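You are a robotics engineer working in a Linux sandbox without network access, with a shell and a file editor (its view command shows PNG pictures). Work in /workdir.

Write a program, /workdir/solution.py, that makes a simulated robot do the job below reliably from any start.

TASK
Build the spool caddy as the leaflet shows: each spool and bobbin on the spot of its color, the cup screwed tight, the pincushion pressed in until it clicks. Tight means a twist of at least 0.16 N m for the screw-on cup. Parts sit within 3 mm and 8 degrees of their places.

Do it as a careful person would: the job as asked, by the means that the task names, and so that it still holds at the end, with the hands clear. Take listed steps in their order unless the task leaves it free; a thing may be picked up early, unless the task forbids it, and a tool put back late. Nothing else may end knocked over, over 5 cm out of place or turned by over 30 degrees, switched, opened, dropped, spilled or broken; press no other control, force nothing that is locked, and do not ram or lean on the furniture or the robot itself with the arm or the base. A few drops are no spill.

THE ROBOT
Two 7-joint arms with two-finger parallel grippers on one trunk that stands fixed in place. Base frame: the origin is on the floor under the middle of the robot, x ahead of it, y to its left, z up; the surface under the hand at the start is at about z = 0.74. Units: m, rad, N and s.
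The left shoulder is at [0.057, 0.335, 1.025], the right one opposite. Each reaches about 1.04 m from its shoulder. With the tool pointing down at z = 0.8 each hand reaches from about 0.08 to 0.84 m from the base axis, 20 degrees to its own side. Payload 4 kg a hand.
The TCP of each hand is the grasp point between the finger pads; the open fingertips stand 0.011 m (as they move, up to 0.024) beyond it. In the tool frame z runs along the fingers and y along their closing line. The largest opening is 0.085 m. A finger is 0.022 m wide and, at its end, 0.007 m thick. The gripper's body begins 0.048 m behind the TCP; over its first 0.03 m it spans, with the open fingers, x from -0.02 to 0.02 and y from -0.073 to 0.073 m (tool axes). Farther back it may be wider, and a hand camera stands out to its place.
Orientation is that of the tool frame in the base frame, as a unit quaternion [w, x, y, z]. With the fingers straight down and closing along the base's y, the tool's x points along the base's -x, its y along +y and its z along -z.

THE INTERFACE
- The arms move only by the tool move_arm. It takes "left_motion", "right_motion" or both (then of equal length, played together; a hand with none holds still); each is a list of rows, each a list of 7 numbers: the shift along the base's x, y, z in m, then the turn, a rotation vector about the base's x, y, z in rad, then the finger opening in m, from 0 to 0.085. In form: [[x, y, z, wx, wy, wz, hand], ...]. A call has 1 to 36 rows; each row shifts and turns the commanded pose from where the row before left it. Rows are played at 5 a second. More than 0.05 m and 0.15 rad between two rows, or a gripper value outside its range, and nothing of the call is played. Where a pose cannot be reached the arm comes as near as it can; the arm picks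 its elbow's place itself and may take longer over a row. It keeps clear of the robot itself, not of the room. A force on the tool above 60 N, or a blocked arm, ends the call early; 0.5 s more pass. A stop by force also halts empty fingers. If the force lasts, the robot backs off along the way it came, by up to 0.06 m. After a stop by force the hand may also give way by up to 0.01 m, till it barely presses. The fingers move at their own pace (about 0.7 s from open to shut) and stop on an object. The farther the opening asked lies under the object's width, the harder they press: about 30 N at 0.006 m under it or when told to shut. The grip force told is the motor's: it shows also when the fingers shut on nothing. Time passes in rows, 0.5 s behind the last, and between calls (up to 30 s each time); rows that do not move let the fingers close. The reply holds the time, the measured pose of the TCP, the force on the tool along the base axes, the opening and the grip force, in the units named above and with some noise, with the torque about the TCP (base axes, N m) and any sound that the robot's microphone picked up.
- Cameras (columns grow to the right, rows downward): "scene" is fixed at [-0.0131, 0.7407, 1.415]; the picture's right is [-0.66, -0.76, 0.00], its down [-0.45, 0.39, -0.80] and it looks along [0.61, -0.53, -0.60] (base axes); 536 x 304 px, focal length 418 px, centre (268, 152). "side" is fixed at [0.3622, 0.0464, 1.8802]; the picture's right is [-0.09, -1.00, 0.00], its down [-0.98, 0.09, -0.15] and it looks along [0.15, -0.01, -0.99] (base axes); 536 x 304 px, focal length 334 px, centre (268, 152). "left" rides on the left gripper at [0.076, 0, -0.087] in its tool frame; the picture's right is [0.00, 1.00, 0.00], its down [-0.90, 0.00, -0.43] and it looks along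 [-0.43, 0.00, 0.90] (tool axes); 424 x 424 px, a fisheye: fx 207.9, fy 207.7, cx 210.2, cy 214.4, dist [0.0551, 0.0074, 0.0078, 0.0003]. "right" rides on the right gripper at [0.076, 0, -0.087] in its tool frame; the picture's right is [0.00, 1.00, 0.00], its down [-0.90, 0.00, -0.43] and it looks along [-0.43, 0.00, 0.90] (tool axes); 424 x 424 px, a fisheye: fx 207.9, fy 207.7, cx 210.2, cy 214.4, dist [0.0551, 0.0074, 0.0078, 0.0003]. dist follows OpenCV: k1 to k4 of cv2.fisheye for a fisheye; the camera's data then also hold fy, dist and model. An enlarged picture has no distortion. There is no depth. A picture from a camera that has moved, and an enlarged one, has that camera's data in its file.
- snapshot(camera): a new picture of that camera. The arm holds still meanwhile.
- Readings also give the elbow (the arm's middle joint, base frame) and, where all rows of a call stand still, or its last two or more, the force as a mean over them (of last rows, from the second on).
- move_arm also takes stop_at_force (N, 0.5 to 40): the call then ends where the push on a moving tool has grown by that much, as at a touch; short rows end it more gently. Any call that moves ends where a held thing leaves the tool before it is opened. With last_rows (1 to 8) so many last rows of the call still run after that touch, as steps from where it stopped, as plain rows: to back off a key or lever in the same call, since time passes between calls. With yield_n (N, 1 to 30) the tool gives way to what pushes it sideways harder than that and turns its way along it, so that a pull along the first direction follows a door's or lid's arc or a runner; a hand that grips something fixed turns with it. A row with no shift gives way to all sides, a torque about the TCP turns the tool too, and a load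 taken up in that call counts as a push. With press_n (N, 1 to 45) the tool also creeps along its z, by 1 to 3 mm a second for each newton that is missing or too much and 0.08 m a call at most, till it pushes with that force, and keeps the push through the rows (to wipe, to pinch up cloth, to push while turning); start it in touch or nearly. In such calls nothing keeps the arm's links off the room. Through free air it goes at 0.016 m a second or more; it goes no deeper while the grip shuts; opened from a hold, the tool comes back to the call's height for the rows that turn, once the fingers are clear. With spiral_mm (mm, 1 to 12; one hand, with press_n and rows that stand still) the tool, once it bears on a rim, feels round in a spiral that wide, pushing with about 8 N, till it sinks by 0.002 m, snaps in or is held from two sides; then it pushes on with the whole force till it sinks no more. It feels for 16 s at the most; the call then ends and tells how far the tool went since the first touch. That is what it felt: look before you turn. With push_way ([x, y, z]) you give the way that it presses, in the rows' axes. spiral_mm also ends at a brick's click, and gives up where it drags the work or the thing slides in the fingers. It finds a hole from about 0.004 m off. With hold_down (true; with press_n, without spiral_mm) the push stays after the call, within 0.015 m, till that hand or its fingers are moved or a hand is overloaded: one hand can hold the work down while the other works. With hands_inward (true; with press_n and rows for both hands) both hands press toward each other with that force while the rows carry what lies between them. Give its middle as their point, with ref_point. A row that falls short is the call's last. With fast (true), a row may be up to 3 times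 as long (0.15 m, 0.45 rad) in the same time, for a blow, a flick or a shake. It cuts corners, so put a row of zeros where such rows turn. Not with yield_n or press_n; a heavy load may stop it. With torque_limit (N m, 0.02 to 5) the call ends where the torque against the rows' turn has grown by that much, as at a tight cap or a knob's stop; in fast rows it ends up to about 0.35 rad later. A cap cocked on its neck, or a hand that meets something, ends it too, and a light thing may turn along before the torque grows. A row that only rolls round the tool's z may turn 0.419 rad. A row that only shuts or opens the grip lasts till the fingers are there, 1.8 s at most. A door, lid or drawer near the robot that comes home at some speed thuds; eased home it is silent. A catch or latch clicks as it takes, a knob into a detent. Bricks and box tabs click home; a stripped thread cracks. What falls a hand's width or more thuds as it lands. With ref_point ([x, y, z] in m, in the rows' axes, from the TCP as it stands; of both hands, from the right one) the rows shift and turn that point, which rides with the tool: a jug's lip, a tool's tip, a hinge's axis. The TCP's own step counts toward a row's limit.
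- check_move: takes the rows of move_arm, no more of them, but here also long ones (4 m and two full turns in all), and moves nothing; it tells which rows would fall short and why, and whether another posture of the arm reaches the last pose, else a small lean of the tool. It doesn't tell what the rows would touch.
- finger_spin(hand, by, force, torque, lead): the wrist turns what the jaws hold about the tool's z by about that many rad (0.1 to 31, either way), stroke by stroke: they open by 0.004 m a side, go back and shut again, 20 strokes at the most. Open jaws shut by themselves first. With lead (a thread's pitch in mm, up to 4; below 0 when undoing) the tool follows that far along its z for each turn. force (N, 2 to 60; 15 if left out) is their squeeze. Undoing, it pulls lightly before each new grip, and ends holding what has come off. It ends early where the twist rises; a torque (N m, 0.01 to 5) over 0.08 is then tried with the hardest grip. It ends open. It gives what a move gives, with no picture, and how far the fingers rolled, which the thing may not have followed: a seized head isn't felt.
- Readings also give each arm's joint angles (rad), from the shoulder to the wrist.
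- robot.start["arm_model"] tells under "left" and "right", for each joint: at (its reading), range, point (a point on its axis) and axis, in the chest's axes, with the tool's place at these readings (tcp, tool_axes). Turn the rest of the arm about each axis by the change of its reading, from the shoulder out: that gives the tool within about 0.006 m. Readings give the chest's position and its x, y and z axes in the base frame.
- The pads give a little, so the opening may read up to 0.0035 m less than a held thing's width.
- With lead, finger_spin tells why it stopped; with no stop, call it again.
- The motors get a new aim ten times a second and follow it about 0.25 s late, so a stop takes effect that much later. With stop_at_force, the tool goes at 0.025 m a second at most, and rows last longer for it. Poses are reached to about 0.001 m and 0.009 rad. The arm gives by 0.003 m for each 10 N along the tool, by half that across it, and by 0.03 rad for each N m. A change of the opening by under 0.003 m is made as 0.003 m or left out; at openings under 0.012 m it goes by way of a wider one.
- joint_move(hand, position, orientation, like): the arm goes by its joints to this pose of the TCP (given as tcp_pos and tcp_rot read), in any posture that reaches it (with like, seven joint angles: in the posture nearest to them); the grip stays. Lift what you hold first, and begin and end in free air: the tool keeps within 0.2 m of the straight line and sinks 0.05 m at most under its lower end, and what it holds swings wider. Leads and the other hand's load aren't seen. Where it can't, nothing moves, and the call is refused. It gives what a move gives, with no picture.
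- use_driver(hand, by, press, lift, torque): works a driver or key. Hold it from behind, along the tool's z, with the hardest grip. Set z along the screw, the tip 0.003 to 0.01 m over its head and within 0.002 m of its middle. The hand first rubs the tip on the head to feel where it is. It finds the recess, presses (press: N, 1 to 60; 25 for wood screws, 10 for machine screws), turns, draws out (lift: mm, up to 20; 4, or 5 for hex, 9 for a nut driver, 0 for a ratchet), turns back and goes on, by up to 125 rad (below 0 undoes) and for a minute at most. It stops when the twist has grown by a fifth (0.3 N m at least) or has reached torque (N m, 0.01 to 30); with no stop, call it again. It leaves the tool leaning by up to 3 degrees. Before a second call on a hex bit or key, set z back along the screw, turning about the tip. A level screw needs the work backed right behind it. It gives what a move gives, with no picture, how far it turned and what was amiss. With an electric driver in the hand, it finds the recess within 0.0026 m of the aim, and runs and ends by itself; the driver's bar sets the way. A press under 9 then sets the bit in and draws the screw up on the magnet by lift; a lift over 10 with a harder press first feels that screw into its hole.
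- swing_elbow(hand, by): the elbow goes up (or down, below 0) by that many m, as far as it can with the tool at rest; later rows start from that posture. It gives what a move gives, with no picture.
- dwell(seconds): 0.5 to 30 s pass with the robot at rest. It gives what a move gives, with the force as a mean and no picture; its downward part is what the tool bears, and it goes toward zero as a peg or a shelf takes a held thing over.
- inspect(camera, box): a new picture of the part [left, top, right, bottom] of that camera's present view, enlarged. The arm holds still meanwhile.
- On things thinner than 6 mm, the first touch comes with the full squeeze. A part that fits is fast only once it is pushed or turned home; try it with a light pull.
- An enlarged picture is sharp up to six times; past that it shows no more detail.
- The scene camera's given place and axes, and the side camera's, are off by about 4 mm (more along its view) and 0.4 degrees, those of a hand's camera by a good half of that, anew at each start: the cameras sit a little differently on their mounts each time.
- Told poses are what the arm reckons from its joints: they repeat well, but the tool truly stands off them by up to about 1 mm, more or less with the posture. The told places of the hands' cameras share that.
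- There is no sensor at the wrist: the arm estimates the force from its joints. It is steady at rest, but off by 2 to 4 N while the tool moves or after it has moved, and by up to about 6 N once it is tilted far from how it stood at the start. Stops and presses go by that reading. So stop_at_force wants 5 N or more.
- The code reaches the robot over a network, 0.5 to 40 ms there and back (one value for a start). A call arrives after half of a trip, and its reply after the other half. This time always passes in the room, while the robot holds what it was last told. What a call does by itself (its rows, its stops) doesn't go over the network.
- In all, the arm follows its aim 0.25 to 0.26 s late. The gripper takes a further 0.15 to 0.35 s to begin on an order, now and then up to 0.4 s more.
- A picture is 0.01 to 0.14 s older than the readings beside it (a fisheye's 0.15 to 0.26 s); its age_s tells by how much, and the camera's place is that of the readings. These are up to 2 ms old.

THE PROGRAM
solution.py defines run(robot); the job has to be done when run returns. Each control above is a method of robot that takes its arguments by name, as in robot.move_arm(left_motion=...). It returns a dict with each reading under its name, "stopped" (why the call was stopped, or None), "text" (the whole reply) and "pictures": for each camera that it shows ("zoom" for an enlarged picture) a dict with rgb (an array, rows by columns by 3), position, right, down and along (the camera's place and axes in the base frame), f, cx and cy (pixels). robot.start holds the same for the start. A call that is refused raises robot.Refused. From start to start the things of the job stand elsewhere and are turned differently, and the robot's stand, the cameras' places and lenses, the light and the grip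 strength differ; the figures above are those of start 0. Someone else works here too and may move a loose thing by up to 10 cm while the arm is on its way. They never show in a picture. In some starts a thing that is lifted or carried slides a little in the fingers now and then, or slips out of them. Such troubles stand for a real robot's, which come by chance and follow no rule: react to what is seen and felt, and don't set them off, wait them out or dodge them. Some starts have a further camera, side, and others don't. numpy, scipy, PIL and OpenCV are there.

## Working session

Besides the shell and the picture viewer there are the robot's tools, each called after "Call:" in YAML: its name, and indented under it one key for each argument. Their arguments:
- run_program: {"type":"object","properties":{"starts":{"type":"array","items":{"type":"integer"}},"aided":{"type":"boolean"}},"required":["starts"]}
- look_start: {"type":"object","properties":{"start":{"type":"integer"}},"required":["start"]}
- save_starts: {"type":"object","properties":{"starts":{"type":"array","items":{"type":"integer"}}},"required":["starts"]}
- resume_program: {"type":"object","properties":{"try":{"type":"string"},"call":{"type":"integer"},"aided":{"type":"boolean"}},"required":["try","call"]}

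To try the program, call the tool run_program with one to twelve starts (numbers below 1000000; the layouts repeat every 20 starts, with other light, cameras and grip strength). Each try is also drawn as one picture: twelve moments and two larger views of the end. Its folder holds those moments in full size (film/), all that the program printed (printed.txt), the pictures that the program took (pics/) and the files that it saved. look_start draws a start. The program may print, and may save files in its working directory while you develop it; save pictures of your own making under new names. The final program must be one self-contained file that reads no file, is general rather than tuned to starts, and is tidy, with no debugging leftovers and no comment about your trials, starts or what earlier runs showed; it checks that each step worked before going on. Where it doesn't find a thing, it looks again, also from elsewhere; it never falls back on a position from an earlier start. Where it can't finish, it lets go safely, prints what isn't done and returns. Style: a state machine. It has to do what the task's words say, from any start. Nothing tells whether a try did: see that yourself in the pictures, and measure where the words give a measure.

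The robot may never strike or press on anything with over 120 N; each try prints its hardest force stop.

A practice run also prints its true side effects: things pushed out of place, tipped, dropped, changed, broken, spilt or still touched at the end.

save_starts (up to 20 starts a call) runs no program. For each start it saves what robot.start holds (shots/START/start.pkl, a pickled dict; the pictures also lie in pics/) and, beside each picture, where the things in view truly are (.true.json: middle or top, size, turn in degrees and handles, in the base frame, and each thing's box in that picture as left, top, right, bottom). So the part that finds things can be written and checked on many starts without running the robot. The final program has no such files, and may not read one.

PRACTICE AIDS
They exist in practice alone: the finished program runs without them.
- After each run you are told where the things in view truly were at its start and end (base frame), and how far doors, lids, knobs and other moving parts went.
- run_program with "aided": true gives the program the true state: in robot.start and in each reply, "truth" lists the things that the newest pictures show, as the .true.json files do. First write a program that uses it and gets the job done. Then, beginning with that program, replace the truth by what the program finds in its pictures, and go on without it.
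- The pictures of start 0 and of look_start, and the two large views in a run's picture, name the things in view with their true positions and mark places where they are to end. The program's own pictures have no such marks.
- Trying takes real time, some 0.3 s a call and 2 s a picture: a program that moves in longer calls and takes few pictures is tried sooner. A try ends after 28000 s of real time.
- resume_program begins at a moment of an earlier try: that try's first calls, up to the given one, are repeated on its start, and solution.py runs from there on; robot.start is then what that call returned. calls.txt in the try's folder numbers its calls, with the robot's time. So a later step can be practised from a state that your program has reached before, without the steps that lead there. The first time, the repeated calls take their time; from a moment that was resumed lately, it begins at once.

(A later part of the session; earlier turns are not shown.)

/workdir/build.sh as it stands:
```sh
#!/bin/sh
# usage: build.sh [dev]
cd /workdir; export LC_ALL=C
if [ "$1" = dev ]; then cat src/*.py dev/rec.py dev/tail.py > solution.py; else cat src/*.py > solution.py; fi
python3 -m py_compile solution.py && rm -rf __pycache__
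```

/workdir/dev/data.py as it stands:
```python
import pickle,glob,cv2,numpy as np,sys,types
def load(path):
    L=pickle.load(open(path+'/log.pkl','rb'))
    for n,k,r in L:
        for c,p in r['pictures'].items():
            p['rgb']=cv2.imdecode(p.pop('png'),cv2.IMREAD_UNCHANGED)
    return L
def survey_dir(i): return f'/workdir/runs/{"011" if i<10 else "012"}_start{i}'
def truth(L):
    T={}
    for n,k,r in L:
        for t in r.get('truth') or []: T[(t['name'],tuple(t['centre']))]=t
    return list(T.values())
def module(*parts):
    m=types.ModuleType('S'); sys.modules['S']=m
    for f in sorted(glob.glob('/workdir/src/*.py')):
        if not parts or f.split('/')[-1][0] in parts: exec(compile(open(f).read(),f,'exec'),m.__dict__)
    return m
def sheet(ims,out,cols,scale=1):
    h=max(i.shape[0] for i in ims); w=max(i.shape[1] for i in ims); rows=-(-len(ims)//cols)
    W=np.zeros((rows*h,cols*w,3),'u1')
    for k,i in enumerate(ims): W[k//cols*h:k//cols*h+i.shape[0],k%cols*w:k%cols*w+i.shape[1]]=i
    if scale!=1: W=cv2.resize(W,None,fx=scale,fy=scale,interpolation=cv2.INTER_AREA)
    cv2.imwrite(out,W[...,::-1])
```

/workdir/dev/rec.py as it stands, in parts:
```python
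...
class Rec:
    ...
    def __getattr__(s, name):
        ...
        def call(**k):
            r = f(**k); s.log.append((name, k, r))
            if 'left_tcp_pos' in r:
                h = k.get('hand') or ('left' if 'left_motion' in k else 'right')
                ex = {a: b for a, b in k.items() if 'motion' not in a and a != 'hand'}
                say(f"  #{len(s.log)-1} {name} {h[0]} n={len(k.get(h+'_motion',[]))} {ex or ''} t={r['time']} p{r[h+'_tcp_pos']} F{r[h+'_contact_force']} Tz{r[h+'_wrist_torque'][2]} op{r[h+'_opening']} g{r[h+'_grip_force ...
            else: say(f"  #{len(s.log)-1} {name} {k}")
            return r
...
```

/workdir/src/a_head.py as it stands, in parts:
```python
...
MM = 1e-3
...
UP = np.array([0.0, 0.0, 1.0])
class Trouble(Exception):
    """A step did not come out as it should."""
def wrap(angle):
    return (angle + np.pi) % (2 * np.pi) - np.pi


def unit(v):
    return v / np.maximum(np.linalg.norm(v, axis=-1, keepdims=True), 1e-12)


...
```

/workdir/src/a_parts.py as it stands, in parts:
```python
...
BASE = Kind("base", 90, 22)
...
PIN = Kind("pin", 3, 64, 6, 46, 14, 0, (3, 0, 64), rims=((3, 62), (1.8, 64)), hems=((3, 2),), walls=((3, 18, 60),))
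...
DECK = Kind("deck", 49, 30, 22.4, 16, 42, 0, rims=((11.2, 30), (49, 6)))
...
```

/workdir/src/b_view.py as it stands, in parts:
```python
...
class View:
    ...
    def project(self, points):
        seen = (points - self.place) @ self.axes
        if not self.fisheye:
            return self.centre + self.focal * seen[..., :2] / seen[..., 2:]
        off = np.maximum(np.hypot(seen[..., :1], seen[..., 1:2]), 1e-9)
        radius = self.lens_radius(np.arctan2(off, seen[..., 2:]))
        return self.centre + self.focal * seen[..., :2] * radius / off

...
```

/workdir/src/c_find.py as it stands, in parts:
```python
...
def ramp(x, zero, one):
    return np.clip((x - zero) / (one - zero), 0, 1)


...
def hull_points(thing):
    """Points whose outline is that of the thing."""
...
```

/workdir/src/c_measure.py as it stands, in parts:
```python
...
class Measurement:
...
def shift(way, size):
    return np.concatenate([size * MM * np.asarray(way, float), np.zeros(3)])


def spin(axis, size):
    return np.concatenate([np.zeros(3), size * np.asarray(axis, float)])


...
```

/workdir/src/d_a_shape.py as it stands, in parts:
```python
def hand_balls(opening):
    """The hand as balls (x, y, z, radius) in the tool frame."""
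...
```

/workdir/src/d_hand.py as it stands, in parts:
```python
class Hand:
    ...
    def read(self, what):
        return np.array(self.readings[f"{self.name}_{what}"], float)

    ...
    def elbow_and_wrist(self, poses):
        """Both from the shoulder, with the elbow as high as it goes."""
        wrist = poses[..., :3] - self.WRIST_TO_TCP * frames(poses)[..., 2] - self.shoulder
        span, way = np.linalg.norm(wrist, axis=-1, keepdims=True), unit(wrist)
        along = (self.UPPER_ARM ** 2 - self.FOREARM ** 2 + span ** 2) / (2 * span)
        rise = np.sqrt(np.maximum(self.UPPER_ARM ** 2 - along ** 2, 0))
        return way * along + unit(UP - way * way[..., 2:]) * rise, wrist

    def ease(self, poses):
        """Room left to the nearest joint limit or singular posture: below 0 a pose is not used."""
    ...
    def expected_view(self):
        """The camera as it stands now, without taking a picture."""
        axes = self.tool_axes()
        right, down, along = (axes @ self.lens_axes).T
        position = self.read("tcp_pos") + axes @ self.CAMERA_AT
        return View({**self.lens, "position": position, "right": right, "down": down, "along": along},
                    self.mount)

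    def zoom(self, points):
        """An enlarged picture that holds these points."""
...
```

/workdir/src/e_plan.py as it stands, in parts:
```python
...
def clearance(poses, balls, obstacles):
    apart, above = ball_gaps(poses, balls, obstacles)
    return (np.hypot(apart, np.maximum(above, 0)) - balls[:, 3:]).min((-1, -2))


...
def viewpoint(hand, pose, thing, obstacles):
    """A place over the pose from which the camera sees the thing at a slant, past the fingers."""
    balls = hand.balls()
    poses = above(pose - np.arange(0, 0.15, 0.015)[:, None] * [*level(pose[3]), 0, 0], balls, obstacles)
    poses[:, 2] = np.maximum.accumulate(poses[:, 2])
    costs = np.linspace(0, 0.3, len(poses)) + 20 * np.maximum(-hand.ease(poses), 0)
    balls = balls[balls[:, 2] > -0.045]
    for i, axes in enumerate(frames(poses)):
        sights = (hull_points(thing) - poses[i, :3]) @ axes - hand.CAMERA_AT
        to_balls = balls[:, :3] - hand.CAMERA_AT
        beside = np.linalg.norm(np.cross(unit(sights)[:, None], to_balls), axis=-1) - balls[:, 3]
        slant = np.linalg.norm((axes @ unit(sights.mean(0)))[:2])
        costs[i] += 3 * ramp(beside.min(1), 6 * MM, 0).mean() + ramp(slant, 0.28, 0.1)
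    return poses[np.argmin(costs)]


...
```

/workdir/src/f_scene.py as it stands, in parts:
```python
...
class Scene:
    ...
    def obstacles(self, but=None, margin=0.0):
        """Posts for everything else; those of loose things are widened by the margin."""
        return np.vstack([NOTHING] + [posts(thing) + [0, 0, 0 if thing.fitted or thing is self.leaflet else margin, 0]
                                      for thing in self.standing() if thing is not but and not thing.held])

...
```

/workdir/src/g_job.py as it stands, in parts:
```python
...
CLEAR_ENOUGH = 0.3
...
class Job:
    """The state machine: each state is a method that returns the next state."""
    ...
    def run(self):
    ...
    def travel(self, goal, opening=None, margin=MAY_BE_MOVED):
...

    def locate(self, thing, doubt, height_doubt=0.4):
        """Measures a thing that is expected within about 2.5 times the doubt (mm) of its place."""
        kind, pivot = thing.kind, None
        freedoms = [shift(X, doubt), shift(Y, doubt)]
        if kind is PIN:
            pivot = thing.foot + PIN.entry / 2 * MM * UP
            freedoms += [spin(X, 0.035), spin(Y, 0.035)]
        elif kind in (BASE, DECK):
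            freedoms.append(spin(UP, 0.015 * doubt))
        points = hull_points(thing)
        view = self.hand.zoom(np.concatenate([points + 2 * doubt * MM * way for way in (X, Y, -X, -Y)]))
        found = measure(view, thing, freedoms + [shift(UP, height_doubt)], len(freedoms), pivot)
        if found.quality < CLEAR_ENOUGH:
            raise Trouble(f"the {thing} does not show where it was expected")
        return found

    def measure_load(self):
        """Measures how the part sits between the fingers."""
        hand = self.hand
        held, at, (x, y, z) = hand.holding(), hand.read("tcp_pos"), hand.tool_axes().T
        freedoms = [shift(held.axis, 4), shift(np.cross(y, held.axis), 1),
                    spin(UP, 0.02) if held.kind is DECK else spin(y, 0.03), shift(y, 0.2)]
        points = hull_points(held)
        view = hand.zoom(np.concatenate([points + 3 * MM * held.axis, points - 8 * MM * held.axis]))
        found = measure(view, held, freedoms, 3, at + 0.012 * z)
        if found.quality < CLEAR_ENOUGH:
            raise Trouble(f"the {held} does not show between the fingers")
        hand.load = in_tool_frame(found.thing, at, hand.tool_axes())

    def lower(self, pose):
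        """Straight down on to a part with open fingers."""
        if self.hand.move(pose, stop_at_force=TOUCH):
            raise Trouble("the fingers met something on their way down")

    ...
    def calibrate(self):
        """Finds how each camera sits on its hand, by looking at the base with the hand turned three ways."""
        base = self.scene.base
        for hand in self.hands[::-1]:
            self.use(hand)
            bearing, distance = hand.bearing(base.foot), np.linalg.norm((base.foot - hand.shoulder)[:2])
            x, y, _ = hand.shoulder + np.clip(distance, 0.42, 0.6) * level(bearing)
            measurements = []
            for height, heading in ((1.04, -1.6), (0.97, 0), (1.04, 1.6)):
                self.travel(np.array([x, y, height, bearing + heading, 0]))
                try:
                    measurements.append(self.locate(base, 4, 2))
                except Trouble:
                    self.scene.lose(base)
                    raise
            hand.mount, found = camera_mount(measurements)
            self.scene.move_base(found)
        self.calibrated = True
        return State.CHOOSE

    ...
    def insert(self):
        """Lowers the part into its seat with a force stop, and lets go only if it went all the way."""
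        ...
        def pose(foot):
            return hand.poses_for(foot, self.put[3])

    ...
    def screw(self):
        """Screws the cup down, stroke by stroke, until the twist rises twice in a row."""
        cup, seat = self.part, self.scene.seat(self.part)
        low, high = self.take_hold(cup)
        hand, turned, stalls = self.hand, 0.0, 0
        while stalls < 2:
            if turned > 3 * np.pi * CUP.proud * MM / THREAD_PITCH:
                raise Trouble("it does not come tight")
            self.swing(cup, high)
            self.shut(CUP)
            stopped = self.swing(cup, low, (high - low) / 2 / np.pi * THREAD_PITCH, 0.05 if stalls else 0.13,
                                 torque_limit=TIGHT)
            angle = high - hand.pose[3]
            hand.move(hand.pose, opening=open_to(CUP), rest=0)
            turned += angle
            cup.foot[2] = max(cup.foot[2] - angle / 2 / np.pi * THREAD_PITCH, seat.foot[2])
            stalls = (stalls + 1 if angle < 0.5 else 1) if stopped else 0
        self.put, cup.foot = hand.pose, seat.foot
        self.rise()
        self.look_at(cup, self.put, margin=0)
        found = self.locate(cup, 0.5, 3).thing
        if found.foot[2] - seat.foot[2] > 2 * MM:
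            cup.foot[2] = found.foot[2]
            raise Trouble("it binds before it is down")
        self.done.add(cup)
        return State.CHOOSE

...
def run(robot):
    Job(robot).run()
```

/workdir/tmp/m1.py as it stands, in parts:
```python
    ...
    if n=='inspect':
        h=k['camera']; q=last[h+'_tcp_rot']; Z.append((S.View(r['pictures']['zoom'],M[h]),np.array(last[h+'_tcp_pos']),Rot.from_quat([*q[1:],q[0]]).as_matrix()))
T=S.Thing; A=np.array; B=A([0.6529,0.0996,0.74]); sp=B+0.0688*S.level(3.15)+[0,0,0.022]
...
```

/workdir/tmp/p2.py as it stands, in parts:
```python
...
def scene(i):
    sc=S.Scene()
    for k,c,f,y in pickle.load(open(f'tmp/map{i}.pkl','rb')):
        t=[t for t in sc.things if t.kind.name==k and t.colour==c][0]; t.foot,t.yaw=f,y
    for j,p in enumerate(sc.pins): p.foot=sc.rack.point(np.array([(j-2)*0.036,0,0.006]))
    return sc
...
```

Call:
run_program:
  starts: [0]
  aided: true

```text
start 0: the program crashed; ended at 0 s after 0 calls; force stops 0; side effects: none; picture: runs/013_start0/film.png
truly, at the start (base frame, m): caddy base middle [0.653, 0.1, 0.815], turned -90.0 degrees; spool pin middle [0.605, 0.382, 0.778], turned -90.0 degrees; quilting spool middle [0.669, 0.328, 0.762], turned 28.0 degrees; plastic bobbin middle [0.719, -0.047, 0.746], turned 178.0 degrees; spool pin middle [0.605, 0.346, 0.778], turned -90.0 degrees; quilting spool middle [0.68, 0.231, 0.762], turned 114.0 degrees; plastic bobbin middle [0.461, -0.193, 0.746], turned -154.0 degrees; spool pin middle [0.605, 0.31, 0.778], turned -90.0 degrees; quilting spool middle [0.46, 0.314, 0.762], turned -101.0 degrees; plastic bobbin middle [0.776, -0.05, 0.746], turned -43.0 degrees; spool pin middle [0.605, 0.274, 0.778], turned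 -90.0 degrees; quilting spool middle [0.771, 0.243, 0.762], turned -37.0 degrees; plastic bobbin middle [0.646, -0.3, 0.746], turned 106.0 degrees; spool pin middle [0.605, 0.238, 0.778], turned -90.0 degrees; quilting spool middle [0.557, 0.448, 0.762], turned -149.0 degrees; plastic bobbin middle [0.808, -0.177, 0.746], turned 178.0 degrees
truly, at the end (base frame, m): caddy base middle [0.653, 0.1, 0.815], turned -90.0 degrees; spool pin middle [0.605, 0.382, 0.778], turned -90.0 degrees; quilting spool middle [0.669, 0.328, 0.762], turned 28.0 degrees; plastic bobbin middle [0.719, -0.047, 0.746], turned 178.0 degrees; spool pin middle [0.605, 0.346, 0.778], turned -90.0 degrees; quilting spool middle [0.68, 0.231, 0.762], turned 114.0 degrees; plastic bobbin middle [0.461, -0.193, 0.746], turned -154.0 degrees; spool pin middle [0.605, 0.31, 0.778], turned -90.0 degrees; quilting spool middle [0.46, 0.314, 0.762], turned -101.0 degrees; plastic bobbin middle [0.776, -0.05, 0.746], turned -43.0 degrees; spool pin middle [0.605, 0.274, 0.778], turned -90.0 degrees; quilting spool middle [0.771, 0.243, 0.762], turned -37.0 degrees; plastic bobbin middle [0.646, -0.3, 0.746], turned 106.0 degrees; spool pin middle [0.605, 0.238, 0.778], turned -90.0 degrees; quilting spool middle [0.557, 0.448, 0.762], turned -149.0 degrees; plastic bobbin middle [0.808, -0.177, 0.746], turned 178.0 degrees
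Traceback (most recent call last):
  File "solution.py", line 1502, in run
    try: job.run()
         ~~~~~~~^^
  File "solution.py", line 1055, in run
    state = getattr(self, state.name.lower())()
  File "solution.py", line 1488, in call
    say(f"== {name} {job.part} {h.name}"+(f" load z={h.holding().foot[2]:.4f}" if h.load else ''))
    ~~~^^^^^^^^^^^^^^^^^^^^^^^^^^^^^^^^^^^^^^^^^^^^^^^^^^^^^^^^^^^^^^^^^^^^^^^^^^^^^^^^^^^^^^^^^^^
  File "solution.py", line 1450, in say
    def say(*a): print(*a, file=LOG, flush=True)
                 ~~~~~^^^^^^^^^^^^^^^^^^^^^^^^^^
TypeError: run.<locals>.<lambda>() got an unexpected keyword argument 'file'

During handling of the above exception, another exception occurred:

Traceback (most recent call last):
  File "solution.py", line 1503, in run
    except Exception: say(traceback.format_exc()); raise
                      ~~~^^^^^^^^^^^^^^^^^^^^^^^^
  File "solution.py", line 1450, in say
    def say(*a): print(*a, file=LOG, flush=True)
                 ~~~~~^^^^^^^^^^^^^^^^^^^^^^^^^^
TypeError: run.<locals>.<lambda>() got an unexpected keyword argument 'file'
```

```bash
cd /workdir && sed -i 's/^def say(\*a): print(\*a, file=LOG, flush=True)/def say(*a): LOG.write(" ".join(map(str,a))+"\\n"); LOG.flush()/' dev/rec.py && cat > tmp/mock.py <<'E'
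import sys,time,pickle; sys.path.insert(0,'dev'); sys.path.insert(0,'tmp')
from data import *
S=module(); np.set_printoptions(precision=3,suppress=True,linewidth=200)
from scipy.spatial.transform import Rotation as Rot
class Mock:
    class Refused(Exception): pass
    def __init__(s,i):
        s.start=load(survey_dir(i))[0][2]; s.r={k:v for k,v in s.start.items() if k!='pictures'}; s.calls=0; s.t=0; s.pics=0; s.spun=0; s.worst=9; s.ease=9
    def move_arm(s,**k):
        n='left' if 'left_motion' in k else 'right'; rows=np.array(k[n+'_motion']); s.calls+=1; s.t+=len(rows)*0.2+0.5; job=s.job
        assert len(rows)<=36 and np.linalg.norm(rows[:,:3],axis=1).max()<=0.05 and np.linalg.norm(rows[:,3:6],axis=1).max()<=0.15
        p=np.array(s.r[n+'_tcp_pos']); q=s.r[n+'_tcp_rot']; R=Rot.from_quat([*q[1:],q[0]]); stop=None; h=job.hand; assert h.name==n
        hd=h.pose[3]
        for r in rows:
            p=p+r[:3]; R=Rot.from_rotvec(r[3:6])*R; A=R.as_matrix(); hd+=S.wrap(np.arctan2(A[0,1],-A[1,1])-hd); pose=np.array([*p,hd,np.arctan2(A[2,0],-A[2,2])])
            c=S.clearance(pose,S.hand_balls(max(r[6],s.r[n+'_opening']) if not h.load else s.r[n+'_opening']),job.scene.obstacles(job.part))
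            if c<0.001: print('  clash',job.part,round(c,4),pose)
            e=h.ease(pose)
            if e<-0.1: print('  ease',job.part,round(e,2),pose)
            if 'torque_limit' in k:
                s.spun+=abs(r[5])
                if s.spun>40: stop='torque'; break
        q=R.as_quat(); s.r[n+'_tcp_pos']=p.tolist(); s.r[n+'_tcp_rot']=[q[3],*q[:3]]
        el,w=h.elbow_and_wrist(pose); s.r[n+'_elbow']=(el+h.shoulder).tolist(); f=w-el
        s.r[n+'_joint angles']=[0]*6+[(np.arctan2(f[1],f[0])-hd)*h.side]
        op=rows[-1,6]; s.r[n+'_opening']=op or job.part.kind.grip_width/1000; s.r[n+'_grip_force']=0 if op else 30
        return dict(s.r,stopped=stop,heard='snap' if 'stop_at_force' not in k else None)
    def swing_elbow(s,**k): return dict(s.r,stopped=None)
    def snapshot(s,camera):
        s.pics+=1; v=s.job.hand.expected_view(); return dict(pictures={camera:v.picture})
    def inspect(s,camera,box):
        assert min(box)>=0 and max(box)<=424; return dict(pictures={'zoom':s.snapshot(camera)['pictures'][camera]})
for i in map(int,sys.argv[1:]):
    M={(k,c):(f,y) for k,c,f,y in pickle.load(open(f'tmp/map{i}.pkl','rb'))}
    def find_all(things,pictures):
        for t in things: t.foot,t.yaw=M[t.kind.name,t.colour]; t.foot=t.foot.copy()
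        return []
    S.find_all=find_all; S.is_gone=lambda *a:False; S.table_tint=lambda v:np.zeros(2)
    def measure(view,thing,*a):
        u=view.project(S.hull_points(thing))
        if u.min()<5 or u.max()>419: print('  out of picture',thing,u.min(0),u.max(0))
        return S.Measurement(S.replace(thing),1,view,0,0,0)
    S.measure=measure; S.camera_mount=lambda ms:(np.zeros(6),ms[0].thing)
    m=Mock(i); m.job=S.Job(m); t0=time.time(); m.job.run(); print(i,m.calls,'calls',m.pics,'pics',round(m.t),'s; cpu',round(time.time()-t0),flush=True)
E
export OMP_NUM_THREADS=1 OPENBLAS_NUM_THREADS=1; python3 tmp/mock.py 0 2>&1 | tail -40
```

```text
  ease None -0.43 [ 0.463  0.285  1.082 -3.142 -0.   ]
  ease None -0.31 [ 0.461  0.292  1.082 -3.005 -0.   ]
  ease None -0.19 [ 0.459  0.299  1.082 -2.868 -0.   ]
The caddy is built.
0 315 calls 128 pics 685 s; cpu 15
```

```bash
cd /workdir && export OMP_NUM_THREADS=1 OPENBLAS_NUM_THREADS=1; ./build.sh dev; (python3 tmp/mock.py $(seq 1 10) > tmp/o1 2>&1 & python3 tmp/mock.py $(seq 11 19) > tmp/o2 2>&1; wait); cat tmp/o1 tmp/o2 | grep -v "ease None" | head -90
```

```text
  out of picture base [141.877 -10.245] [277.661 117.887]
  out of picture deck [149.147  -8.525] [269.746 104.506]
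  clash purple bobbin 0.001 [ 0.642  0.162  0.878 -0.641  0.   ]
  clash purple bobbin 0.001 [ 0.642  0.162  0.878 -0.641  0.   ]
The caddy is built.
1 316 calls 128 pics 688 s; cpu 14
  out of picture deck [145.75   -7.617] [265.614 104.694]
  clash red bobbin 0.001 [ 0.591 -0.056  0.878  0.447 -0.   ]
  clash red bobbin 0.001 [ 0.591 -0.056  0.878  0.447 -0.   ]
  out of picture deck [158.432  -7.117] [278.199 105.492]
  clash yellow bobbin 0.001 [ 0.629 -0.072  0.878  2.016 -0.   ]
  clash yellow bobbin 0.001 [ 0.629 -0.072  0.878  2.016 -0.   ]
  out of picture deck [149.995  -8.488] [270.578 104.526]
  clash purple bobbin 0.001 [ 0.594 -0.015  0.878 -0.693  0.   ]
  clash purple bobbin 0.001 [ 0.594 -0.015  0.878 -0.693  0.   ]
The caddy is built.
2 315 calls 128 pics 695 s; cpu 16
  out of picture deck [146.306  -7.808] [266.429 104.757]
  clash red bobbin 0.001 [0.585 0.014 0.878 0.329 0.   ]
  clash red bobbin 0.001 [0.585 0.014 0.878 0.329 0.   ]
The caddy is built.
3 322 calls 128 pics 713 s; cpu 17
  out of picture base [141.647 -14.763] [277.615 113.084]
  out of picture deck [158.42   -7.502] [278.261 105.178]
  clash green bobbin 0.001 [0.648 0.134 0.878 0.248 0.   ]
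  clash green bobbin 0.001 [0.648 0.134 0.878 0.248 0.   ]
The caddy is built.
4 311 calls 128 pics 698 s; cpu 15
  out of picture deck [157.962  -7.162] [277.552 105.262]
  clash yellow bobbin 0.001 [ 0.636 -0.058  0.878  2.032  0.   ]
  clash yellow bobbin 0.001 [ 0.636 -0.058  0.878  2.032  0.   ]
  out of picture deck [158.032  -7.6  ] [277.723 104.925]
  clash blue bobbin 0.001 [ 0.639  0.009  0.878 -1.737  0.   ]
  clash blue bobbin 0.001 [ 0.639  0.009  0.878 -1.737  0.   ]
  out of picture deck [149.268  -8.207] [269.81  104.768]
  clash purple bobbin 0.001 [ 0.599 -0.002  0.878 -0.684  0.   ]
  clash purple bobbin 0.001 [ 0.599 -0.002  0.878 -0.684  0.   ]
The caddy is built.
5 309 calls 128 pics 698 s; cpu 18
  out of picture deck [144.936  -7.969] [264.838 104.378]
  clash red bobbin 0.001 [ 0.583 -0.115  0.878  0.511  0.   ]
  clash red bobbin 0.001 [ 0.583 -0.115  0.878  0.511  0.   ]
  clash yellow bobbin 0.001 [ 0.622 -0.128  0.878 -1.065  0.   ]
  clash yellow bobbin 0.001 [ 0.622 -0.128  0.878 -1.065  0.   ]
  clash blue bobbin 0.001 [ 0.623 -0.061  0.878  1.436  0.   ]
  clash blue bobbin 0.001 [ 0.623 -0.061  0.878  1.436  0.   ]
  out of picture deck [148.244  -8.56 ] [268.841 104.469]
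  clash purple bobbin 0.001 [ 0.583 -0.073  0.878 -0.654  0.   ]
  clash purple bobbin 0.001 [ 0.583 -0.073  0.878 -0.654  0.   ]
The caddy is built.
6 311 calls 128 pics 692 s; cpu 17
  out of picture base [141.749 -10.586] [277.595 117.577]
The caddy is built.
7 342 calls 130 pics 726 s; cpu 13
  out of picture deck [145.991  -8.224] [266.121 104.347]
  clash red bobbin 0.001 [ 0.572 -0.021  0.878  0.723  0.   ]
  clash red bobbin 0.001 [ 0.572 -0.021  0.878  0.723  0.   ]
  clash yellow bobbin 0.001 [ 0.613 -0.026  0.878 -0.878  0.   ]
  clash yellow bobbin 0.001 [ 0.613 -0.026  0.878 -0.878  0.   ]
  clash blue bobbin 0.001 [0.601 0.039 0.878 1.649 0.   ]
  clash blue bobbin 0.001 [0.601 0.039 0.878 1.649 0.   ]
  out of picture deck [149.315  -8.64 ] [269.935 104.411]
  clash purple bobbin 0.001 [ 0.565  0.02   0.878 -0.444  0.   ]
  clash purple bobbin 0.001 [ 0.565  0.02   0.878 -0.444  0.   ]
The caddy is built.
8 318 calls 130 pics 691 s; cpu 13
  out of picture deck [147.28   -8.557] [267.71  104.307]
  clash red bobbin 0.001 [ 0.613 -0.033  0.878  0.492 -0.   ]
  clash red bobbin 0.001 [ 0.613 -0.033  0.878  0.492 -0.   ]
  out of picture deck [149.51   -8.815] [270.16  104.265]
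  clash purple bobbin 0.001 [ 0.616  0.008  0.878 -0.705  0.   ]
  clash purple bobbin 0.001 [ 0.616  0.008  0.878 -0.705  0.   ]
The caddy is built.
9 323 calls 128 pics 712 s; cpu 14
  out of picture base [141.96    3.722] [276.741 132.947]
The caddy is built.
10 356 calls 130 pics 755 s; cpu 13
  out of picture deck [158.049  -7.355] [277.801 105.234]
  clash yellow bobbin 0.001 [ 0.609  0.096  0.878  0.588 -0.   ]
  clash yellow bobbin 0.001 [ 0.609  0.096  0.878  0.588 -0.   ]
  clash green bobbin 0.001 [ 0.644  0.075  0.878 -1.282  0.   ]
  clash green bobbin 0.001 [ 0.644  0.075  0.878 -1.282  0.   ]
approach (pincushion): the left arm fell short of its pose
  ease pincushion -0.21 [0.511 0.364 0.889 3.544 0.   ]
  ease pincushion -0.36 [0.508 0.367 0.896 3.408 0.   ]
  ease pincushion -0.5 [0.504 0.371 0.904 3.271 0.   ]
  ease pincushion -0.44 [0.501 0.374 0.911 3.135 0.   ]
  ease pincushion -0.29 [0.497 0.377 0.918 2.999 0.   ]
  ease pincushion -0.15 [0.494 0.38  0.926 2.862 0.   ]
survey (pincushion): the left arm fell short of its pose
```

Call:
run_program:
  starts: [0]
  aided: true

```text
start 0: the program crashed; ended at 74 s after 31 calls; force stops 0; side effects: none; picture: runs/014_start0/film.png
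truly, at the start (base frame, m): caddy base middle [0.653, 0.1, 0.815], turned -90.0 degrees; spool pin middle [0.605, 0.382, 0.778], turned -90.0 degrees; quilting spool middle [0.669, 0.328, 0.762], turned 28.0 degrees; plastic bobbin middle [0.719, -0.047, 0.746], turned 178.0 degrees; spool pin middle [0.605, 0.346, 0.778], turned -90.0 degrees; quilting spool middle [0.68, 0.231, 0.762], turned 114.0 degrees; plastic bobbin middle [0.461, -0.193, 0.746], turned -154.0 degrees; spool pin middle [0.605, 0.31, 0.778], turned -90.0 degrees; quilting spool middle [0.46, 0.314, 0.762], turned -101.0 degrees; plastic bobbin middle [0.776, -0.05, 0.746], turned -43.0 degrees; spool pin middle [0.605, 0.274, 0.778], turned -90.0 degrees; quilting spool middle [0.771, 0.243, 0.762], turned -37.0 degrees; plastic bobbin middle [0.646, -0.3, 0.746], turned 106.0 degrees; spool pin middle [0.605, 0.238, 0.778], turned -90.0 degrees; quilting spool middle [0.557, 0.448, 0.762], turned -149.0 degrees; plastic bobbin middle [0.808, -0.177, 0.746], turned 178.0 degrees
truly, at the end (base frame, m): caddy base middle [0.653, 0.1, 0.815], turned -90.0 degrees; spool pin middle [0.605, 0.382, 0.778], turned -90.0 degrees; quilting spool middle [0.669, 0.328, 0.762], turned 28.0 degrees; plastic bobbin middle [0.719, -0.047, 0.746], turned 178.0 degrees; spool pin middle [0.605, 0.346, 0.778], turned -90.0 degrees; quilting spool middle [0.68, 0.231, 0.762], turned 114.0 degrees; plastic bobbin middle [0.461, -0.193, 0.746], turned -154.0 degrees; spool pin middle [0.605, 0.31, 0.778], turned -90.0 degrees; quilting spool middle [0.46, 0.314, 0.762], turned -101.0 degrees; plastic bobbin middle [0.776, -0.05, 0.746], turned -43.0 degrees; spool pin middle [0.605, 0.274, 0.778],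 turned -90.0 degrees; quilting spool middle [0.771, 0.243, 0.762], turned -37.0 degrees; plastic bobbin middle [0.646, -0.3, 0.746], turned 106.0 degrees; spool pin middle [0.605, 0.238, 0.778], turned -90.0 degrees; quilting spool middle [0.557, 0.448, 0.762], turned -149.0 degrees; plastic bobbin middle [0.808, -0.177, 0.746], turned 178.0 degrees
Traceback (most recent call last):
  File "solution.py", line 1502, in run
    try: job.run()
         ~~~~~~~^^
  File "solution.py", line 1055, in run
    state = getattr(self, state.name.lower())()
  File "solution.py", line 1489, in call
    r=f()
  File "solution.py", line 1240, in approach
    found = self.locate(part, 4).thing
            ~~~~~~~~~~~^^^^^^^^^
  File "solution.py", line 1133, in locate
    found = measure(view, thing, freedoms + [shift(UP, height_doubt)], len(freedoms), pivot)
  File "solution.py", line 1478, in measure
    m=_measure(view,thing,freedoms,searched,pivot); t=m.thing
  File "solution.py", line 521, in measure
    support = edge_support(view, float(np.clip(0.6 * stride, 1.2, 4)),
  File "solution.py", line 459, in edge_support
    tensor = sample(np.stack([dot(gx, gx), dot(gx, gy), dot(gy, gy)], -1), pixels)
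  File "solution.py", line 448, in sample
    return cv2.remap(image, pixels[..., 0], pixels[..., 1], cv2.INTER_LINEAR, borderMode=cv2.BORDER_REPLICATE)
           ~~~~~~~~~^^^^^^^^^^^^^^^^^^^^^^^^^^^^^^^^^^^^^^^^^^^^^^^^^^^^^^^^^^^^^^^^^^^^^^^^^^^^^^^^^^^^^^^^^^
cv2.error: OpenCV(4.12.0) /io/opencv/modules/imgproc/src/imgwarp.cpp:1713: error: (-215:Assertion failed) dst.cols < SHRT_MAX && dst.rows < SHRT_MAX && src.cols < SHRT_MAX && src.rows < SHRT_MAX in function 'remap'
```

```bash
cd /workdir && cut -c1-260 runs/014_start0/log.txt | head -60; grep -v "ease None\|clash.*bobbin\|out of picture deck" tmp/o2 | cut -c1-100 | awk '!/ease/ || c++<3' | head -50
```

```text
== survey None left
  #1 move_arm l n=29  t=6.3 p[0.4191, 0.45, 1.0802] F[-0.3, 0.9, -1.2] Tz-0.05 op0.0853 g0.0 q[-0.65, 0.01, -0.24, 1.77, -0.1, 1.14, 0.44]  
  #2 move_arm r n=28  t=12.5 p[0.4202, -0.4507, 1.0804] F[-1.5, 1.6, 0.9] Tz-0.39 op0.0853 g0.0 q[-0.44, 0.0, -0.04, 1.78, -0.1, 1.13, 0.44]  
  #3 move_arm l n=3  t=13.6 p[0.4193, 0.4498, 1.0801] F[-0.2, 1.8, -0.4] Tz0.03 op0.0853 g0.0 q[-0.65, 0.01, -0.24, 1.77, -0.1, 1.14, 0.44]  
  #4 snapshot {'camera': 'left'}
  #5 move_arm l n=12  t=16.6 p[0.5201, 0.0999, 1.08] F[-1.3, 1.5, 1.0] Tz-0.07 op0.0853 g0.0 q[0.14, 0.37, -0.62, 1.41, 0.43, 1.22, -0.81]  
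  #6 snapshot {'camera': 'left'}
  #7 move_arm l n=11  t=19.3 p[0.7193, 0.3803, 1.0794] F[-0.2, 0.9, -0.4] Tz0.07 op0.0853 g0.0 q[-0.3, 0.71, -0.54, 0.84, 0.38, 1.37, -0.1]  
  #8 snapshot {'camera': 'left'}
  #9 move_arm l n=10  t=21.9 p[0.4198, 0.4499, 1.0802] F[-1.0, 0.5, -1.8] Tz0.01 op0.0853 g0.1 q[-1.01, 0.02, -0.61, 1.76, -0.09, 1.13, 0.43]  
  #10 move_arm r n=3  t=23.0 p[0.4202, -0.4507, 1.0803] F[-0.8, 0.1, -0.5] Tz-0.32 op0.0853 g0.0 q[-0.44, 0.0, -0.04, 1.78, -0.1, 1.13, 0.44]  
  #11 snapshot {'camera': 'right'}
  #12 move_arm r n=12  t=25.9 p[0.5204, -0.0999, 1.0798] F[-0.9, -0.2, 1.0] Tz-0.21 op0.0853 g0.0 q[0.28, 0.33, -0.4, 1.42, 0.33, 1.18, -0.73]  
  #13 snapshot {'camera': 'right'}
  #14 move_arm r n=11  t=28.7 p[0.7202, -0.3811, 1.0797] F[-1.1, -1.7, 0.6] Tz-0.16 op0.0853 g0.1 q[-0.23, 0.68, -0.35, 0.85, 0.22, 1.34, -0.02]  
  #15 snapshot {'camera': 'right'}
   map [('leaflet', [0.819, 0.132]), ('base', [0.655, 0.102]), ('rack', [0.609, 0.311]), ('red spool', [0.67, 0.328]), ('yellow spool', [0.681, 0.231]), ('green spool', [0.462, 0.314]), ('blue spool', [0.771, 0.242]), ('purple spool', [0.559, 0.448]), ('column
== calibrate None right
  #16 move_arm r n=16  t=41.7 p[0.5455, 0.0227, 1.0393] F[-1.8, 0.4, 0.2] Tz-0.4 op0.0853 g0.1 q[0.57, 0.75, -0.14, 0.78, 0.1, 1.62, -1.64]  
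  #17 inspect {'camera': 'right', 'box': [81, 106, 197, 222]}
    M base q=1.00 d=[-1.7, -3.2, 2.2] at=[0.6533, 0.0988, 0.7422] ax=[0.0, 0.0] dyaw=-0.018
  #18 move_arm r n=15  t=45.4 p[0.5459, 0.0227, 0.97] F[0.3, 0.7, 2.0] Tz-0.06 op0.0853 g0.0 q[0.43, 0.81, -0.48, 0.96, 0.35, 1.44, -0.19]  
  #19 inspect {'camera': 'right', 'box': [130, 0, 288, 158]}
    M base q=1.00 d=[-1.8, -2.6, 1.6] at=[0.6532, 0.0994, 0.7416] ax=[0.0, 0.0] dyaw=-0.019
  #20 move_arm r n=15  t=49.0 p[0.5464, 0.0223, 1.0395] F[-1.0, -1.0, 0.8] Tz-0.32 op0.0853 g0.1 q[0.37, 0.85, -0.79, 0.75, 0.57, 1.69, 1.34]  
  #21 inspect {'camera': 'right', 'box': [220, 106, 336, 222]}
    M base q=0.99 d=[-2.8, -2.3, 0.8] at=[0.6522, 0.0997, 0.7408] ax=[0.0, 0.0] dyaw=-0.019
  #22 move_arm r n=24  t=54.6 p[0.4203, -0.4486, 1.0794] F[-1.3, 0.6, 2.0] Tz-0.14 op0.0853 g0.0 q[-0.78, 0.01, -0.38, 1.78, -0.1, 1.13, 0.43]  
  #23 move_arm l n=29  t=60.9 p[0.6196, 0.1127, 1.039] F[0.2, 0.6, 0.4] Tz-0.06 op0.0853 g0.1 q[0.1, 0.87, -0.89, 0.74, 0.65, 1.72, 1.31]  
  #24 inspect {'camera': 'left', 'box': [127, 98, 251, 222]}
    M base q=1.00 d=[-1.1, 1.1, -2.4] at=[0.6516, 0.1002, 0.7376] ax=[0.0, 0.0] dyaw=0.001
  #25 move_arm l n=15  t=64.6 p[0.6196, 0.1126, 0.9696] F[-0.1, 1.9, 0.1] Tz0.31 op0.0853 g0.0 q[0.13, 0.83, -0.58, 0.96, 0.42, 1.46, -0.24]  
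  #26 inspect {'camera': 'left', 'box': [134, 69, 286, 221]}
    M base q=0.98 d=[-0.5, -0.2, -2.2] at=[0.6523, 0.0989, 0.7378] ax=[0.0, 0.0] dyaw=-0.001
  #27 move_arm l n=15  t=68.3 p[0.62, 0.113, 1.0392] F[-1.3, 3.4, -0.6] Tz0.04 op0.0853 g0.0 q[0.28, 0.76, -0.25, 0.77, 0.17, 1.62, -1.69]  
  #28 inspect {'camera': 'left', 'box': [166, 99, 290, 223]}
    M base q=1.00 d=[0.8, 0.4, -2.5] at=[0.6535, 0.0995, 0.7375] ax=[0.0, 0.0] dyaw=-0.001
   mounts [[-1.4, -0.9, -2.5, -5.5, 1.0, 0.8], [-0.9, -0.6, 1.6, -1.4, 2.7, 1.5]] [0.65270688 0.09978899 0.74      ] -3.136146774283937
== choose None left
== approach pin left
  #29 move_arm l n=24  t=74.2 p[0.6088, 0.2386, 0.8866] F[-1.5, 0.7, -0.5] Tz0.29 op0.0163 g0.0 q[-0.24, 0.86, -0.8, 1.32, 0.63, 1.21, 0.61]  
  #30 snapshot {'camera': 'left'}
  #31 inspect {'camera': 'left', 'box': [176, 166, 246, 236]}
Traceback (most recent call last):
  File "solution.py", line 1502, in run
    try: job.run()
         ~~~~~~~^^
  File "solution.py", line 1055, in run
    state = getattr(self, state.name.lower())()
  File "solution.py", line 1489, in call
    r=f()
  File "solution.py", line 1240, in approach
    found = self.locate(part, 4).thing
            ~~~~~~~~~~~^^^^^^^^^
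  File "solution.py", line 1133, in locate
    found = measure(view, thing, freedoms + [shift(UP, height_doubt)], len(freedoms), pivot)
  File "solution.py", line 1478, in measure
    m=_measure(view,thing,freedoms,searched,pivot); t=m.thing
  File "solution.py", line 521, in measure
    support = edge_support(view, float(np.clip(0.6 * stride, 1.2, 4)),
approach (pincushion): the left arm fell short of its pose
  ease pincushion -0.21 [0.511 0.364 0.889 3.544 0.   ]
  ease pincushion -0.36 [0.508 0.367 0.896 3.408 0.   ]
  ease pincushion -0.5 [0.504 0.371 0.904 3.271 0.   ]
survey (pincushion): the left arm fell short of its pose
survey (pincushion): the left arm fell short of its pose
survey (pincushion): the left arm fell short of its pose
survey (pincushion): the left arm fell short of its pose
survey (pincushion): the left arm fell short of its pose
survey (pincushion): the left arm fell short of its pose
finish (pincushion): the left arm fell short of its pose
Not done: pincushion
11 314 calls 122 pics 737 s; cpu 17
The caddy is built.
12 324 calls 128 pics 706 s; cpu 14
The caddy is built.
13 309 calls 128 pics 672 s; cpu 15
The caddy is built.
14 320 calls 128 pics 705 s; cpu 16
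  out of picture base [142.564   0.279] [277.911 129.54 ]
The caddy is built.
15 317 calls 128 pics 701 s; cpu 15
The caddy is built.
16 309 calls 128 pics 682 s; cpu 12
The caddy is built.
17 309 calls 128 pics 679 s; cpu 13
The caddy is built.
18 309 calls 128 pics 676 s; cpu 14
The caddy is built.
19 309 calls 128 pics 684 s; cpu 14
```

```bash
cd /workdir && cat > dev/ed.py <<'E'
def sub(path,a,b):
    path='/workdir/src/'+path; s=open(path).read(); assert s.count(a)==1,(path,s.count(a),a); open(path,'w').write(s.replace(a,b,1))
def between(path,a,b,new):
    path='/workdir/src/'+path; s=open(path).read(); i=s.index(a); j=s.index(b,i) if b else len(s); open(path,'w').write(s[:i]+new+s[j:])
E
python3 - <<'E'
import sys; sys.path.insert(0,'dev')
from ed import *
between('g_job.py','    def locate(','    def measure_load','''    def locate(self, thing, doubt, height_doubt=0.4):
        """Measures a thing that is expected within about 2.5 times the doubt (mm) of its place."""
        kind, pivot = thing.kind, None
        searched, fitted = [shift(X, doubt), shift(Y, doubt)], [shift(UP, height_doubt)]
        if kind is PIN:
            pivot, leaning = thing.foot + PIN.entry / 2 * MM * UP, [spin(X, 0.04), spin(Y, 0.04)]
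            searched, fitted = (searched, fitted + leaning) if doubt > 2 else (leaning, fitted + searched)
        elif kind in (BASE, DECK):
            searched.append(spin(UP, 0.015 * doubt))
        points = hull_points(thing)
        view = self.hand.zoom(np.concatenate([points + 2 * doubt * MM * way for way in (X, Y, -X, -Y)]))
        found = measure(view, thing, searched + fitted, len(searched), pivot)
        if found.quality < CLEAR_ENOUGH:
            raise Trouble(f"the {thing} does not show where it was expected")
        return found

''')
sub('g_job.py','shift(y, 0.2)]','shift(y, 0.7)]')
sub('g_job.py','''            for height, heading in ((1.04, -1.6), (0.97, 0), (1.04, 1.6)):
                self.travel(np.array([x, y, height, bearing + heading, 0]))
''','''            for height, heading, tilt in ((1.04, -1.6, 0), (0.97, 0, 0.4 * ramp(distance, 0.62, 0.8)), (1.04, 1.6, 0)):
                self.travel(np.array([x, y, height, bearing + heading, tilt]))
''')
sub('e_plan.py','''        costs[i] += 3 * ramp(beside.min(1), 6 * MM, 0).mean() + ramp(slant, 0.28, 0.1)
''','''        hidden = np.maximum(ramp(beside.min(1), 6 * MM, 0), ramp(unit(sights) @ hand.lens_axes[:, 2], 0.72, 0.6))
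        costs[i] += 3 * hidden.mean() + ramp(slant, 0.28, 0.1)
''')
E
./build.sh dev
```

```text
(no output)
```

Call:
run_program:
  starts: [0,1,2]
  aided: true

```text
start 0: the program ran to its end; ended at 1030 s after 683 calls; force stops 0; side effects: none; picture: runs/015_start0/film.png
truly, at the start (base frame, m): caddy base middle [0.653, 0.1, 0.815], turned -90.0 degrees; spool pin middle [0.605, 0.382, 0.778], turned -90.0 degrees; quilting spool middle [0.669, 0.328, 0.762], turned 28.0 degrees; plastic bobbin middle [0.719, -0.047, 0.746], turned 178.0 degrees; spool pin middle [0.605, 0.346, 0.778], turned -90.0 degrees; quilting spool middle [0.68, 0.231, 0.762], turned 114.0 degrees; plastic bobbin middle [0.461, -0.193, 0.746], turned -154.0 degrees; spool pin middle [0.605, 0.31, 0.778], turned -90.0 degrees; quilting spool middle [0.46, 0.314, 0.762], turned -101.0 degrees; plastic bobbin middle [0.776, -0.05, 0.746], turned -43.0 degrees; spool pin middle [0.605, 0.274, 0.778], turned -90.0 degrees; quilting spool middle [0.771, 0.243, 0.762], turned -37.0 degrees; plastic bobbin middle [0.646, -0.3, 0.746], turned 106.0 degrees; spool pin middle [0.605, 0.238, 0.778], turned -90.0 degrees; quilting spool middle [0.557, 0.448, 0.762], turned -149.0 degrees; plastic bobbin middle [0.808, -0.177, 0.746], turned 178.0 degrees
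truly, at the end (base frame, m): caddy base middle [0.654, 0.1, 0.815], turned -90.0 degrees; quilting spool middle [0.584, 0.099, 0.784], turned 27.0 degrees; plastic bobbin middle [0.626, 0.08, 0.859], turned 156.0 degrees; spool pin middle [0.709, 0.141, 0.78], turned -2.0 degrees; quilting spool middle [0.632, 0.035, 0.784], turned 115.0 degrees; plastic bobbin middle [0.664, 0.066, 0.859], turned -111.0 degrees; quilting spool middle [0.71, 0.059, 0.784], turned 8.0 degrees; plastic bobbin middle [0.689, 0.1, 0.859], turned -28.0 degrees; spool pin middle [0.632, 0.034, 0.78], turned -88.0 degrees; quilting spool middle [0.709, 0.141, 0.784], turned -127.0 degrees; plastic bobbin middle [0.665, 0.133, 0.859], turned 97.0 degrees; quilting spool middle [0.631, 0.165, 0.784], turned -158.0 degrees; plastic bobbin middle [0.625, 0.121, 0.859], turned -166.0 degrees; turned column middle [0.653, 0.099, 0.804], turned -20.0 degrees; bobbin deck middle [0.654, 0.1, 0.862], turned -91.0 degrees; screw-on cup middle [0.654, 0.1, 0.898], turned 129.0 degrees
approach (red spool): the red spool is no longer where it was
insert (pincushion): it does not go into its seat
insert (pincushion): it does not go into its seat
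insert (pincushion): it does not go into its seat
insert (pincushion): it does not go into its seat
insert (pincushion): it does not go into its seat
insert (pincushion): it does not go into its seat
set_down (pincushion): the left arm was stopped: stopped in row 13 (left hand): the held thing left the tool; the commanded pose is now the measured one
Not done: pincushion

start 1: the program ran to its end; ended at 435 s after 283 calls; force stops 0; side effects: none; picture: runs/015_start1/film.png
truly, at the start (base frame, m): caddy base middle [0.671, 0.14, 0.815], turned -91.0 degrees; spool pin middle [0.683, 0.44, 0.778], turned -70.0 degrees; quilting spool middle [0.823, 0.476, 0.762], turned 156.0 degrees; plastic bobbin middle [0.624, -0.229, 0.746], turned 157.0 degrees; spool pin middle [0.695, 0.406, 0.778], turned -70.0 degrees; quilting spool middle [0.542, 0.534, 0.762], turned -37.0 degrees; plastic bobbin middle [0.517, 0.041, 0.746], turned -4.0 degrees; spool pin middle [0.708, 0.372, 0.778], turned -70.0 degrees; quilting spool middle [0.892, 0.433, 0.762], turned 105.0 degrees; plastic bobbin middle [0.528, -0.255, 0.746], turned -178.0 degrees; spool pin middle [0.72, 0.339, 0.778], turned -70.0 degrees; quilting spool middle [0.544, 0.418, 0.762], turned -107.0 degrees; plastic bobbin middle [0.678, -0.17, 0.746], turned 123.0 degrees; spool pin middle [0.733, 0.305, 0.778], turned -70.0 degrees; quilting spool middle [0.6, 0.268, 0.762], turned 73.0 degrees; plastic bobbin middle [0.486, -0.105, 0.746], turned -173.0 degrees
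truly, at the end (base frame, m): caddy base middle [0.671, 0.14, 0.815], turned -91.0 degrees; spool pin middle [0.685, 0.439, 0.778], turned -84.0 degrees; quilting spool middle [0.823, 0.476, 0.762], turned 156.0 degrees; plastic bobbin middle [0.624, -0.229, 0.746], turned 157.0 degrees; spool pin middle [0.727, 0.179, 0.78], turned 104.0 degrees; quilting spool middle [0.542, 0.534, 0.762], turned -37.0 degrees; plastic bobbin middle [0.517, 0.041, 0.746], turned -4.0 degrees; spool pin middle [0.727, 0.098, 0.78], turned -11.0 degrees; quilting spool middle [0.892, 0.433, 0.762], turned 105.0 degrees; plastic bobbin middle [0.528, -0.255, 0.746], turned -178.0 degrees; spool pin middle [0.649, 0.074, 0.78], turned -70.0 degrees; quilting spool middle [0.544, 0.418, 0.762], turned -107.0 degrees; plastic bobbin middle [0.678, -0.17, 0.746], turned 123.0 degrees; spool pin middle [0.602, 0.141, 0.78], turned -47.0 degrees; quilting spool middle [0.6, 0.268, 0.762], turned 73.0 degrees; plastic bobbin middle [0.486, -0.105, 0.746], turned -173.0 degrees
insert (pin): the left arm was stopped: stopped in row 8 (left hand): the held thing left the tool; the commanded pose is now the measured one
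grip (pin): the left arm was stopped: stopped in row 6 (left hand): the held thing left the tool; the commanded pose is now the measured one
choose (pin): it is not in sight or not in reach
choose (pin): it is not in sight or not in reach
choose (pin): it is not in sight or not in reach
choose (pin): it is not in sight or not in reach
choose (pin): it is not in sight or not in reach
choose (pin): it is not in sight or not in reach
choose (pin): it is not in sight or not in reach
choose (pin): it is not in sight or not in reach
choose (pin): it is not in sight or not in reach
choose (pin): it is not in sight or not in reach
Not done: pin, pin, red spool, yellow spool, green spool, blue spool, purple spool, column, deck, red bobbin, yellow bobbin, green bobbin, blue bobbin, purple bobbin, cup, pincushion

start 2: the program crashed; ended at 609 s after 372 calls; force stops 0; side effects: none; picture: runs/015_start2/film.png
truly, at the start (base frame, m): caddy base middle [0.625, -0.043, 0.815], turned -94.0 degrees; spool pin middle [0.559, 0.307, 0.778], turned -90.0 degrees; quilting spool middle [0.485, 0.311, 0.762], turned 129.0 degrees; plastic bobbin middle [0.688, -0.427, 0.746], turned 38.0 degrees; spool pin middle [0.559, 0.271, 0.778], turned -90.0 degrees; quilting spool middle [0.676, 0.343, 0.762], turned -99.0 degrees; plastic bobbin middle [0.469, 0.061, 0.746], turned 66.0 degrees; spool pin middle [0.559, 0.235, 0.778], turned -90.0 degrees; quilting spool middle [0.531, 0.467, 0.762], turned -29.0 degrees; plastic bobbin middle [0.721, -0.375, 0.746], turned -45.0 degrees; spool pin middle [0.56, 0.199, 0.778], turned -90.0 degrees; quilting spool middle [0.672, 0.209, 0.762], turned -56.0 degrees; plastic bobbin middle [0.459, -0.058,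 0.746], turned -25.0 degrees; spool pin middle [0.56, 0.163, 0.778], turned -90.0 degrees; quilting spool middle [0.404, 0.112, 0.762], turned 89.0 degrees; plastic bobbin middle [0.442, -0.151, 0.746], turned 22.0 degrees
truly, at the end (base frame, m): caddy base middle [0.625, -0.043, 0.815], turned -94.0 degrees; quilting spool middle [0.556, -0.037, 0.784], turned 103.0 degrees; plastic bobbin middle [0.595, -0.06, 0.859], turned 72.0 degrees; quilting spool middle [0.599, -0.106, 0.784], turned -86.0 degrees; plastic bobbin middle [0.632, -0.076, 0.859], turned 135.0 degrees; spool pin middle [0.677, -0.087, 0.78], turned -82.0 degrees; quilting spool middle [0.677, -0.087, 0.784], turned 44.0 degrees; plastic bobbin middle [0.66, -0.046, 0.859], turned -88.0 degrees; quilting spool middle [0.684, -0.007, 0.784], turned 15.0 degrees; plastic bobbin middle [0.639, -0.01, 0.859], turned -158.0 degrees; spool pin middle [0.556, -0.037, 0.78], turned -55.0 degrees; quilting spool middle [0.61, 0.025, 0.784], turned 88.0 degrees; plastic bobbin middle [0.6, -0.018, 0.859], turned 32.0 degrees; turned column middle [0.625, -0.043, 0.804], turned 134.0 degrees; bobbin deck middle [0.625, -0.042, 0.862], turned -97.0 degrees; screw-on cup middle [0.625, -0.043, 0.899], turned -37.0 degrees
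check (cup): it does not sit in its place
Traceback (most recent call last):
  File "solution.py", line 1503, in run
    try: job.run()
         ~~~~~~~^^
  File "solution.py", line 1056, in run
    state = getattr(self, state.name.lower())()
  File "solution.py", line 1490, in call
    r=f()
  File "solution.py", line 1330, in check
    self.look_at(part, grip_poses(part.kind, part.foot, *self.put[3:]), margin=0)
                       ~~~~~~~~~~^^^^^^^^^^^^^^^^^^^^^^^^^^^^^^^^^^^^^
TypeError: grip_poses() missing 2 required positional arguments: 'headings' and 'tilt'
```

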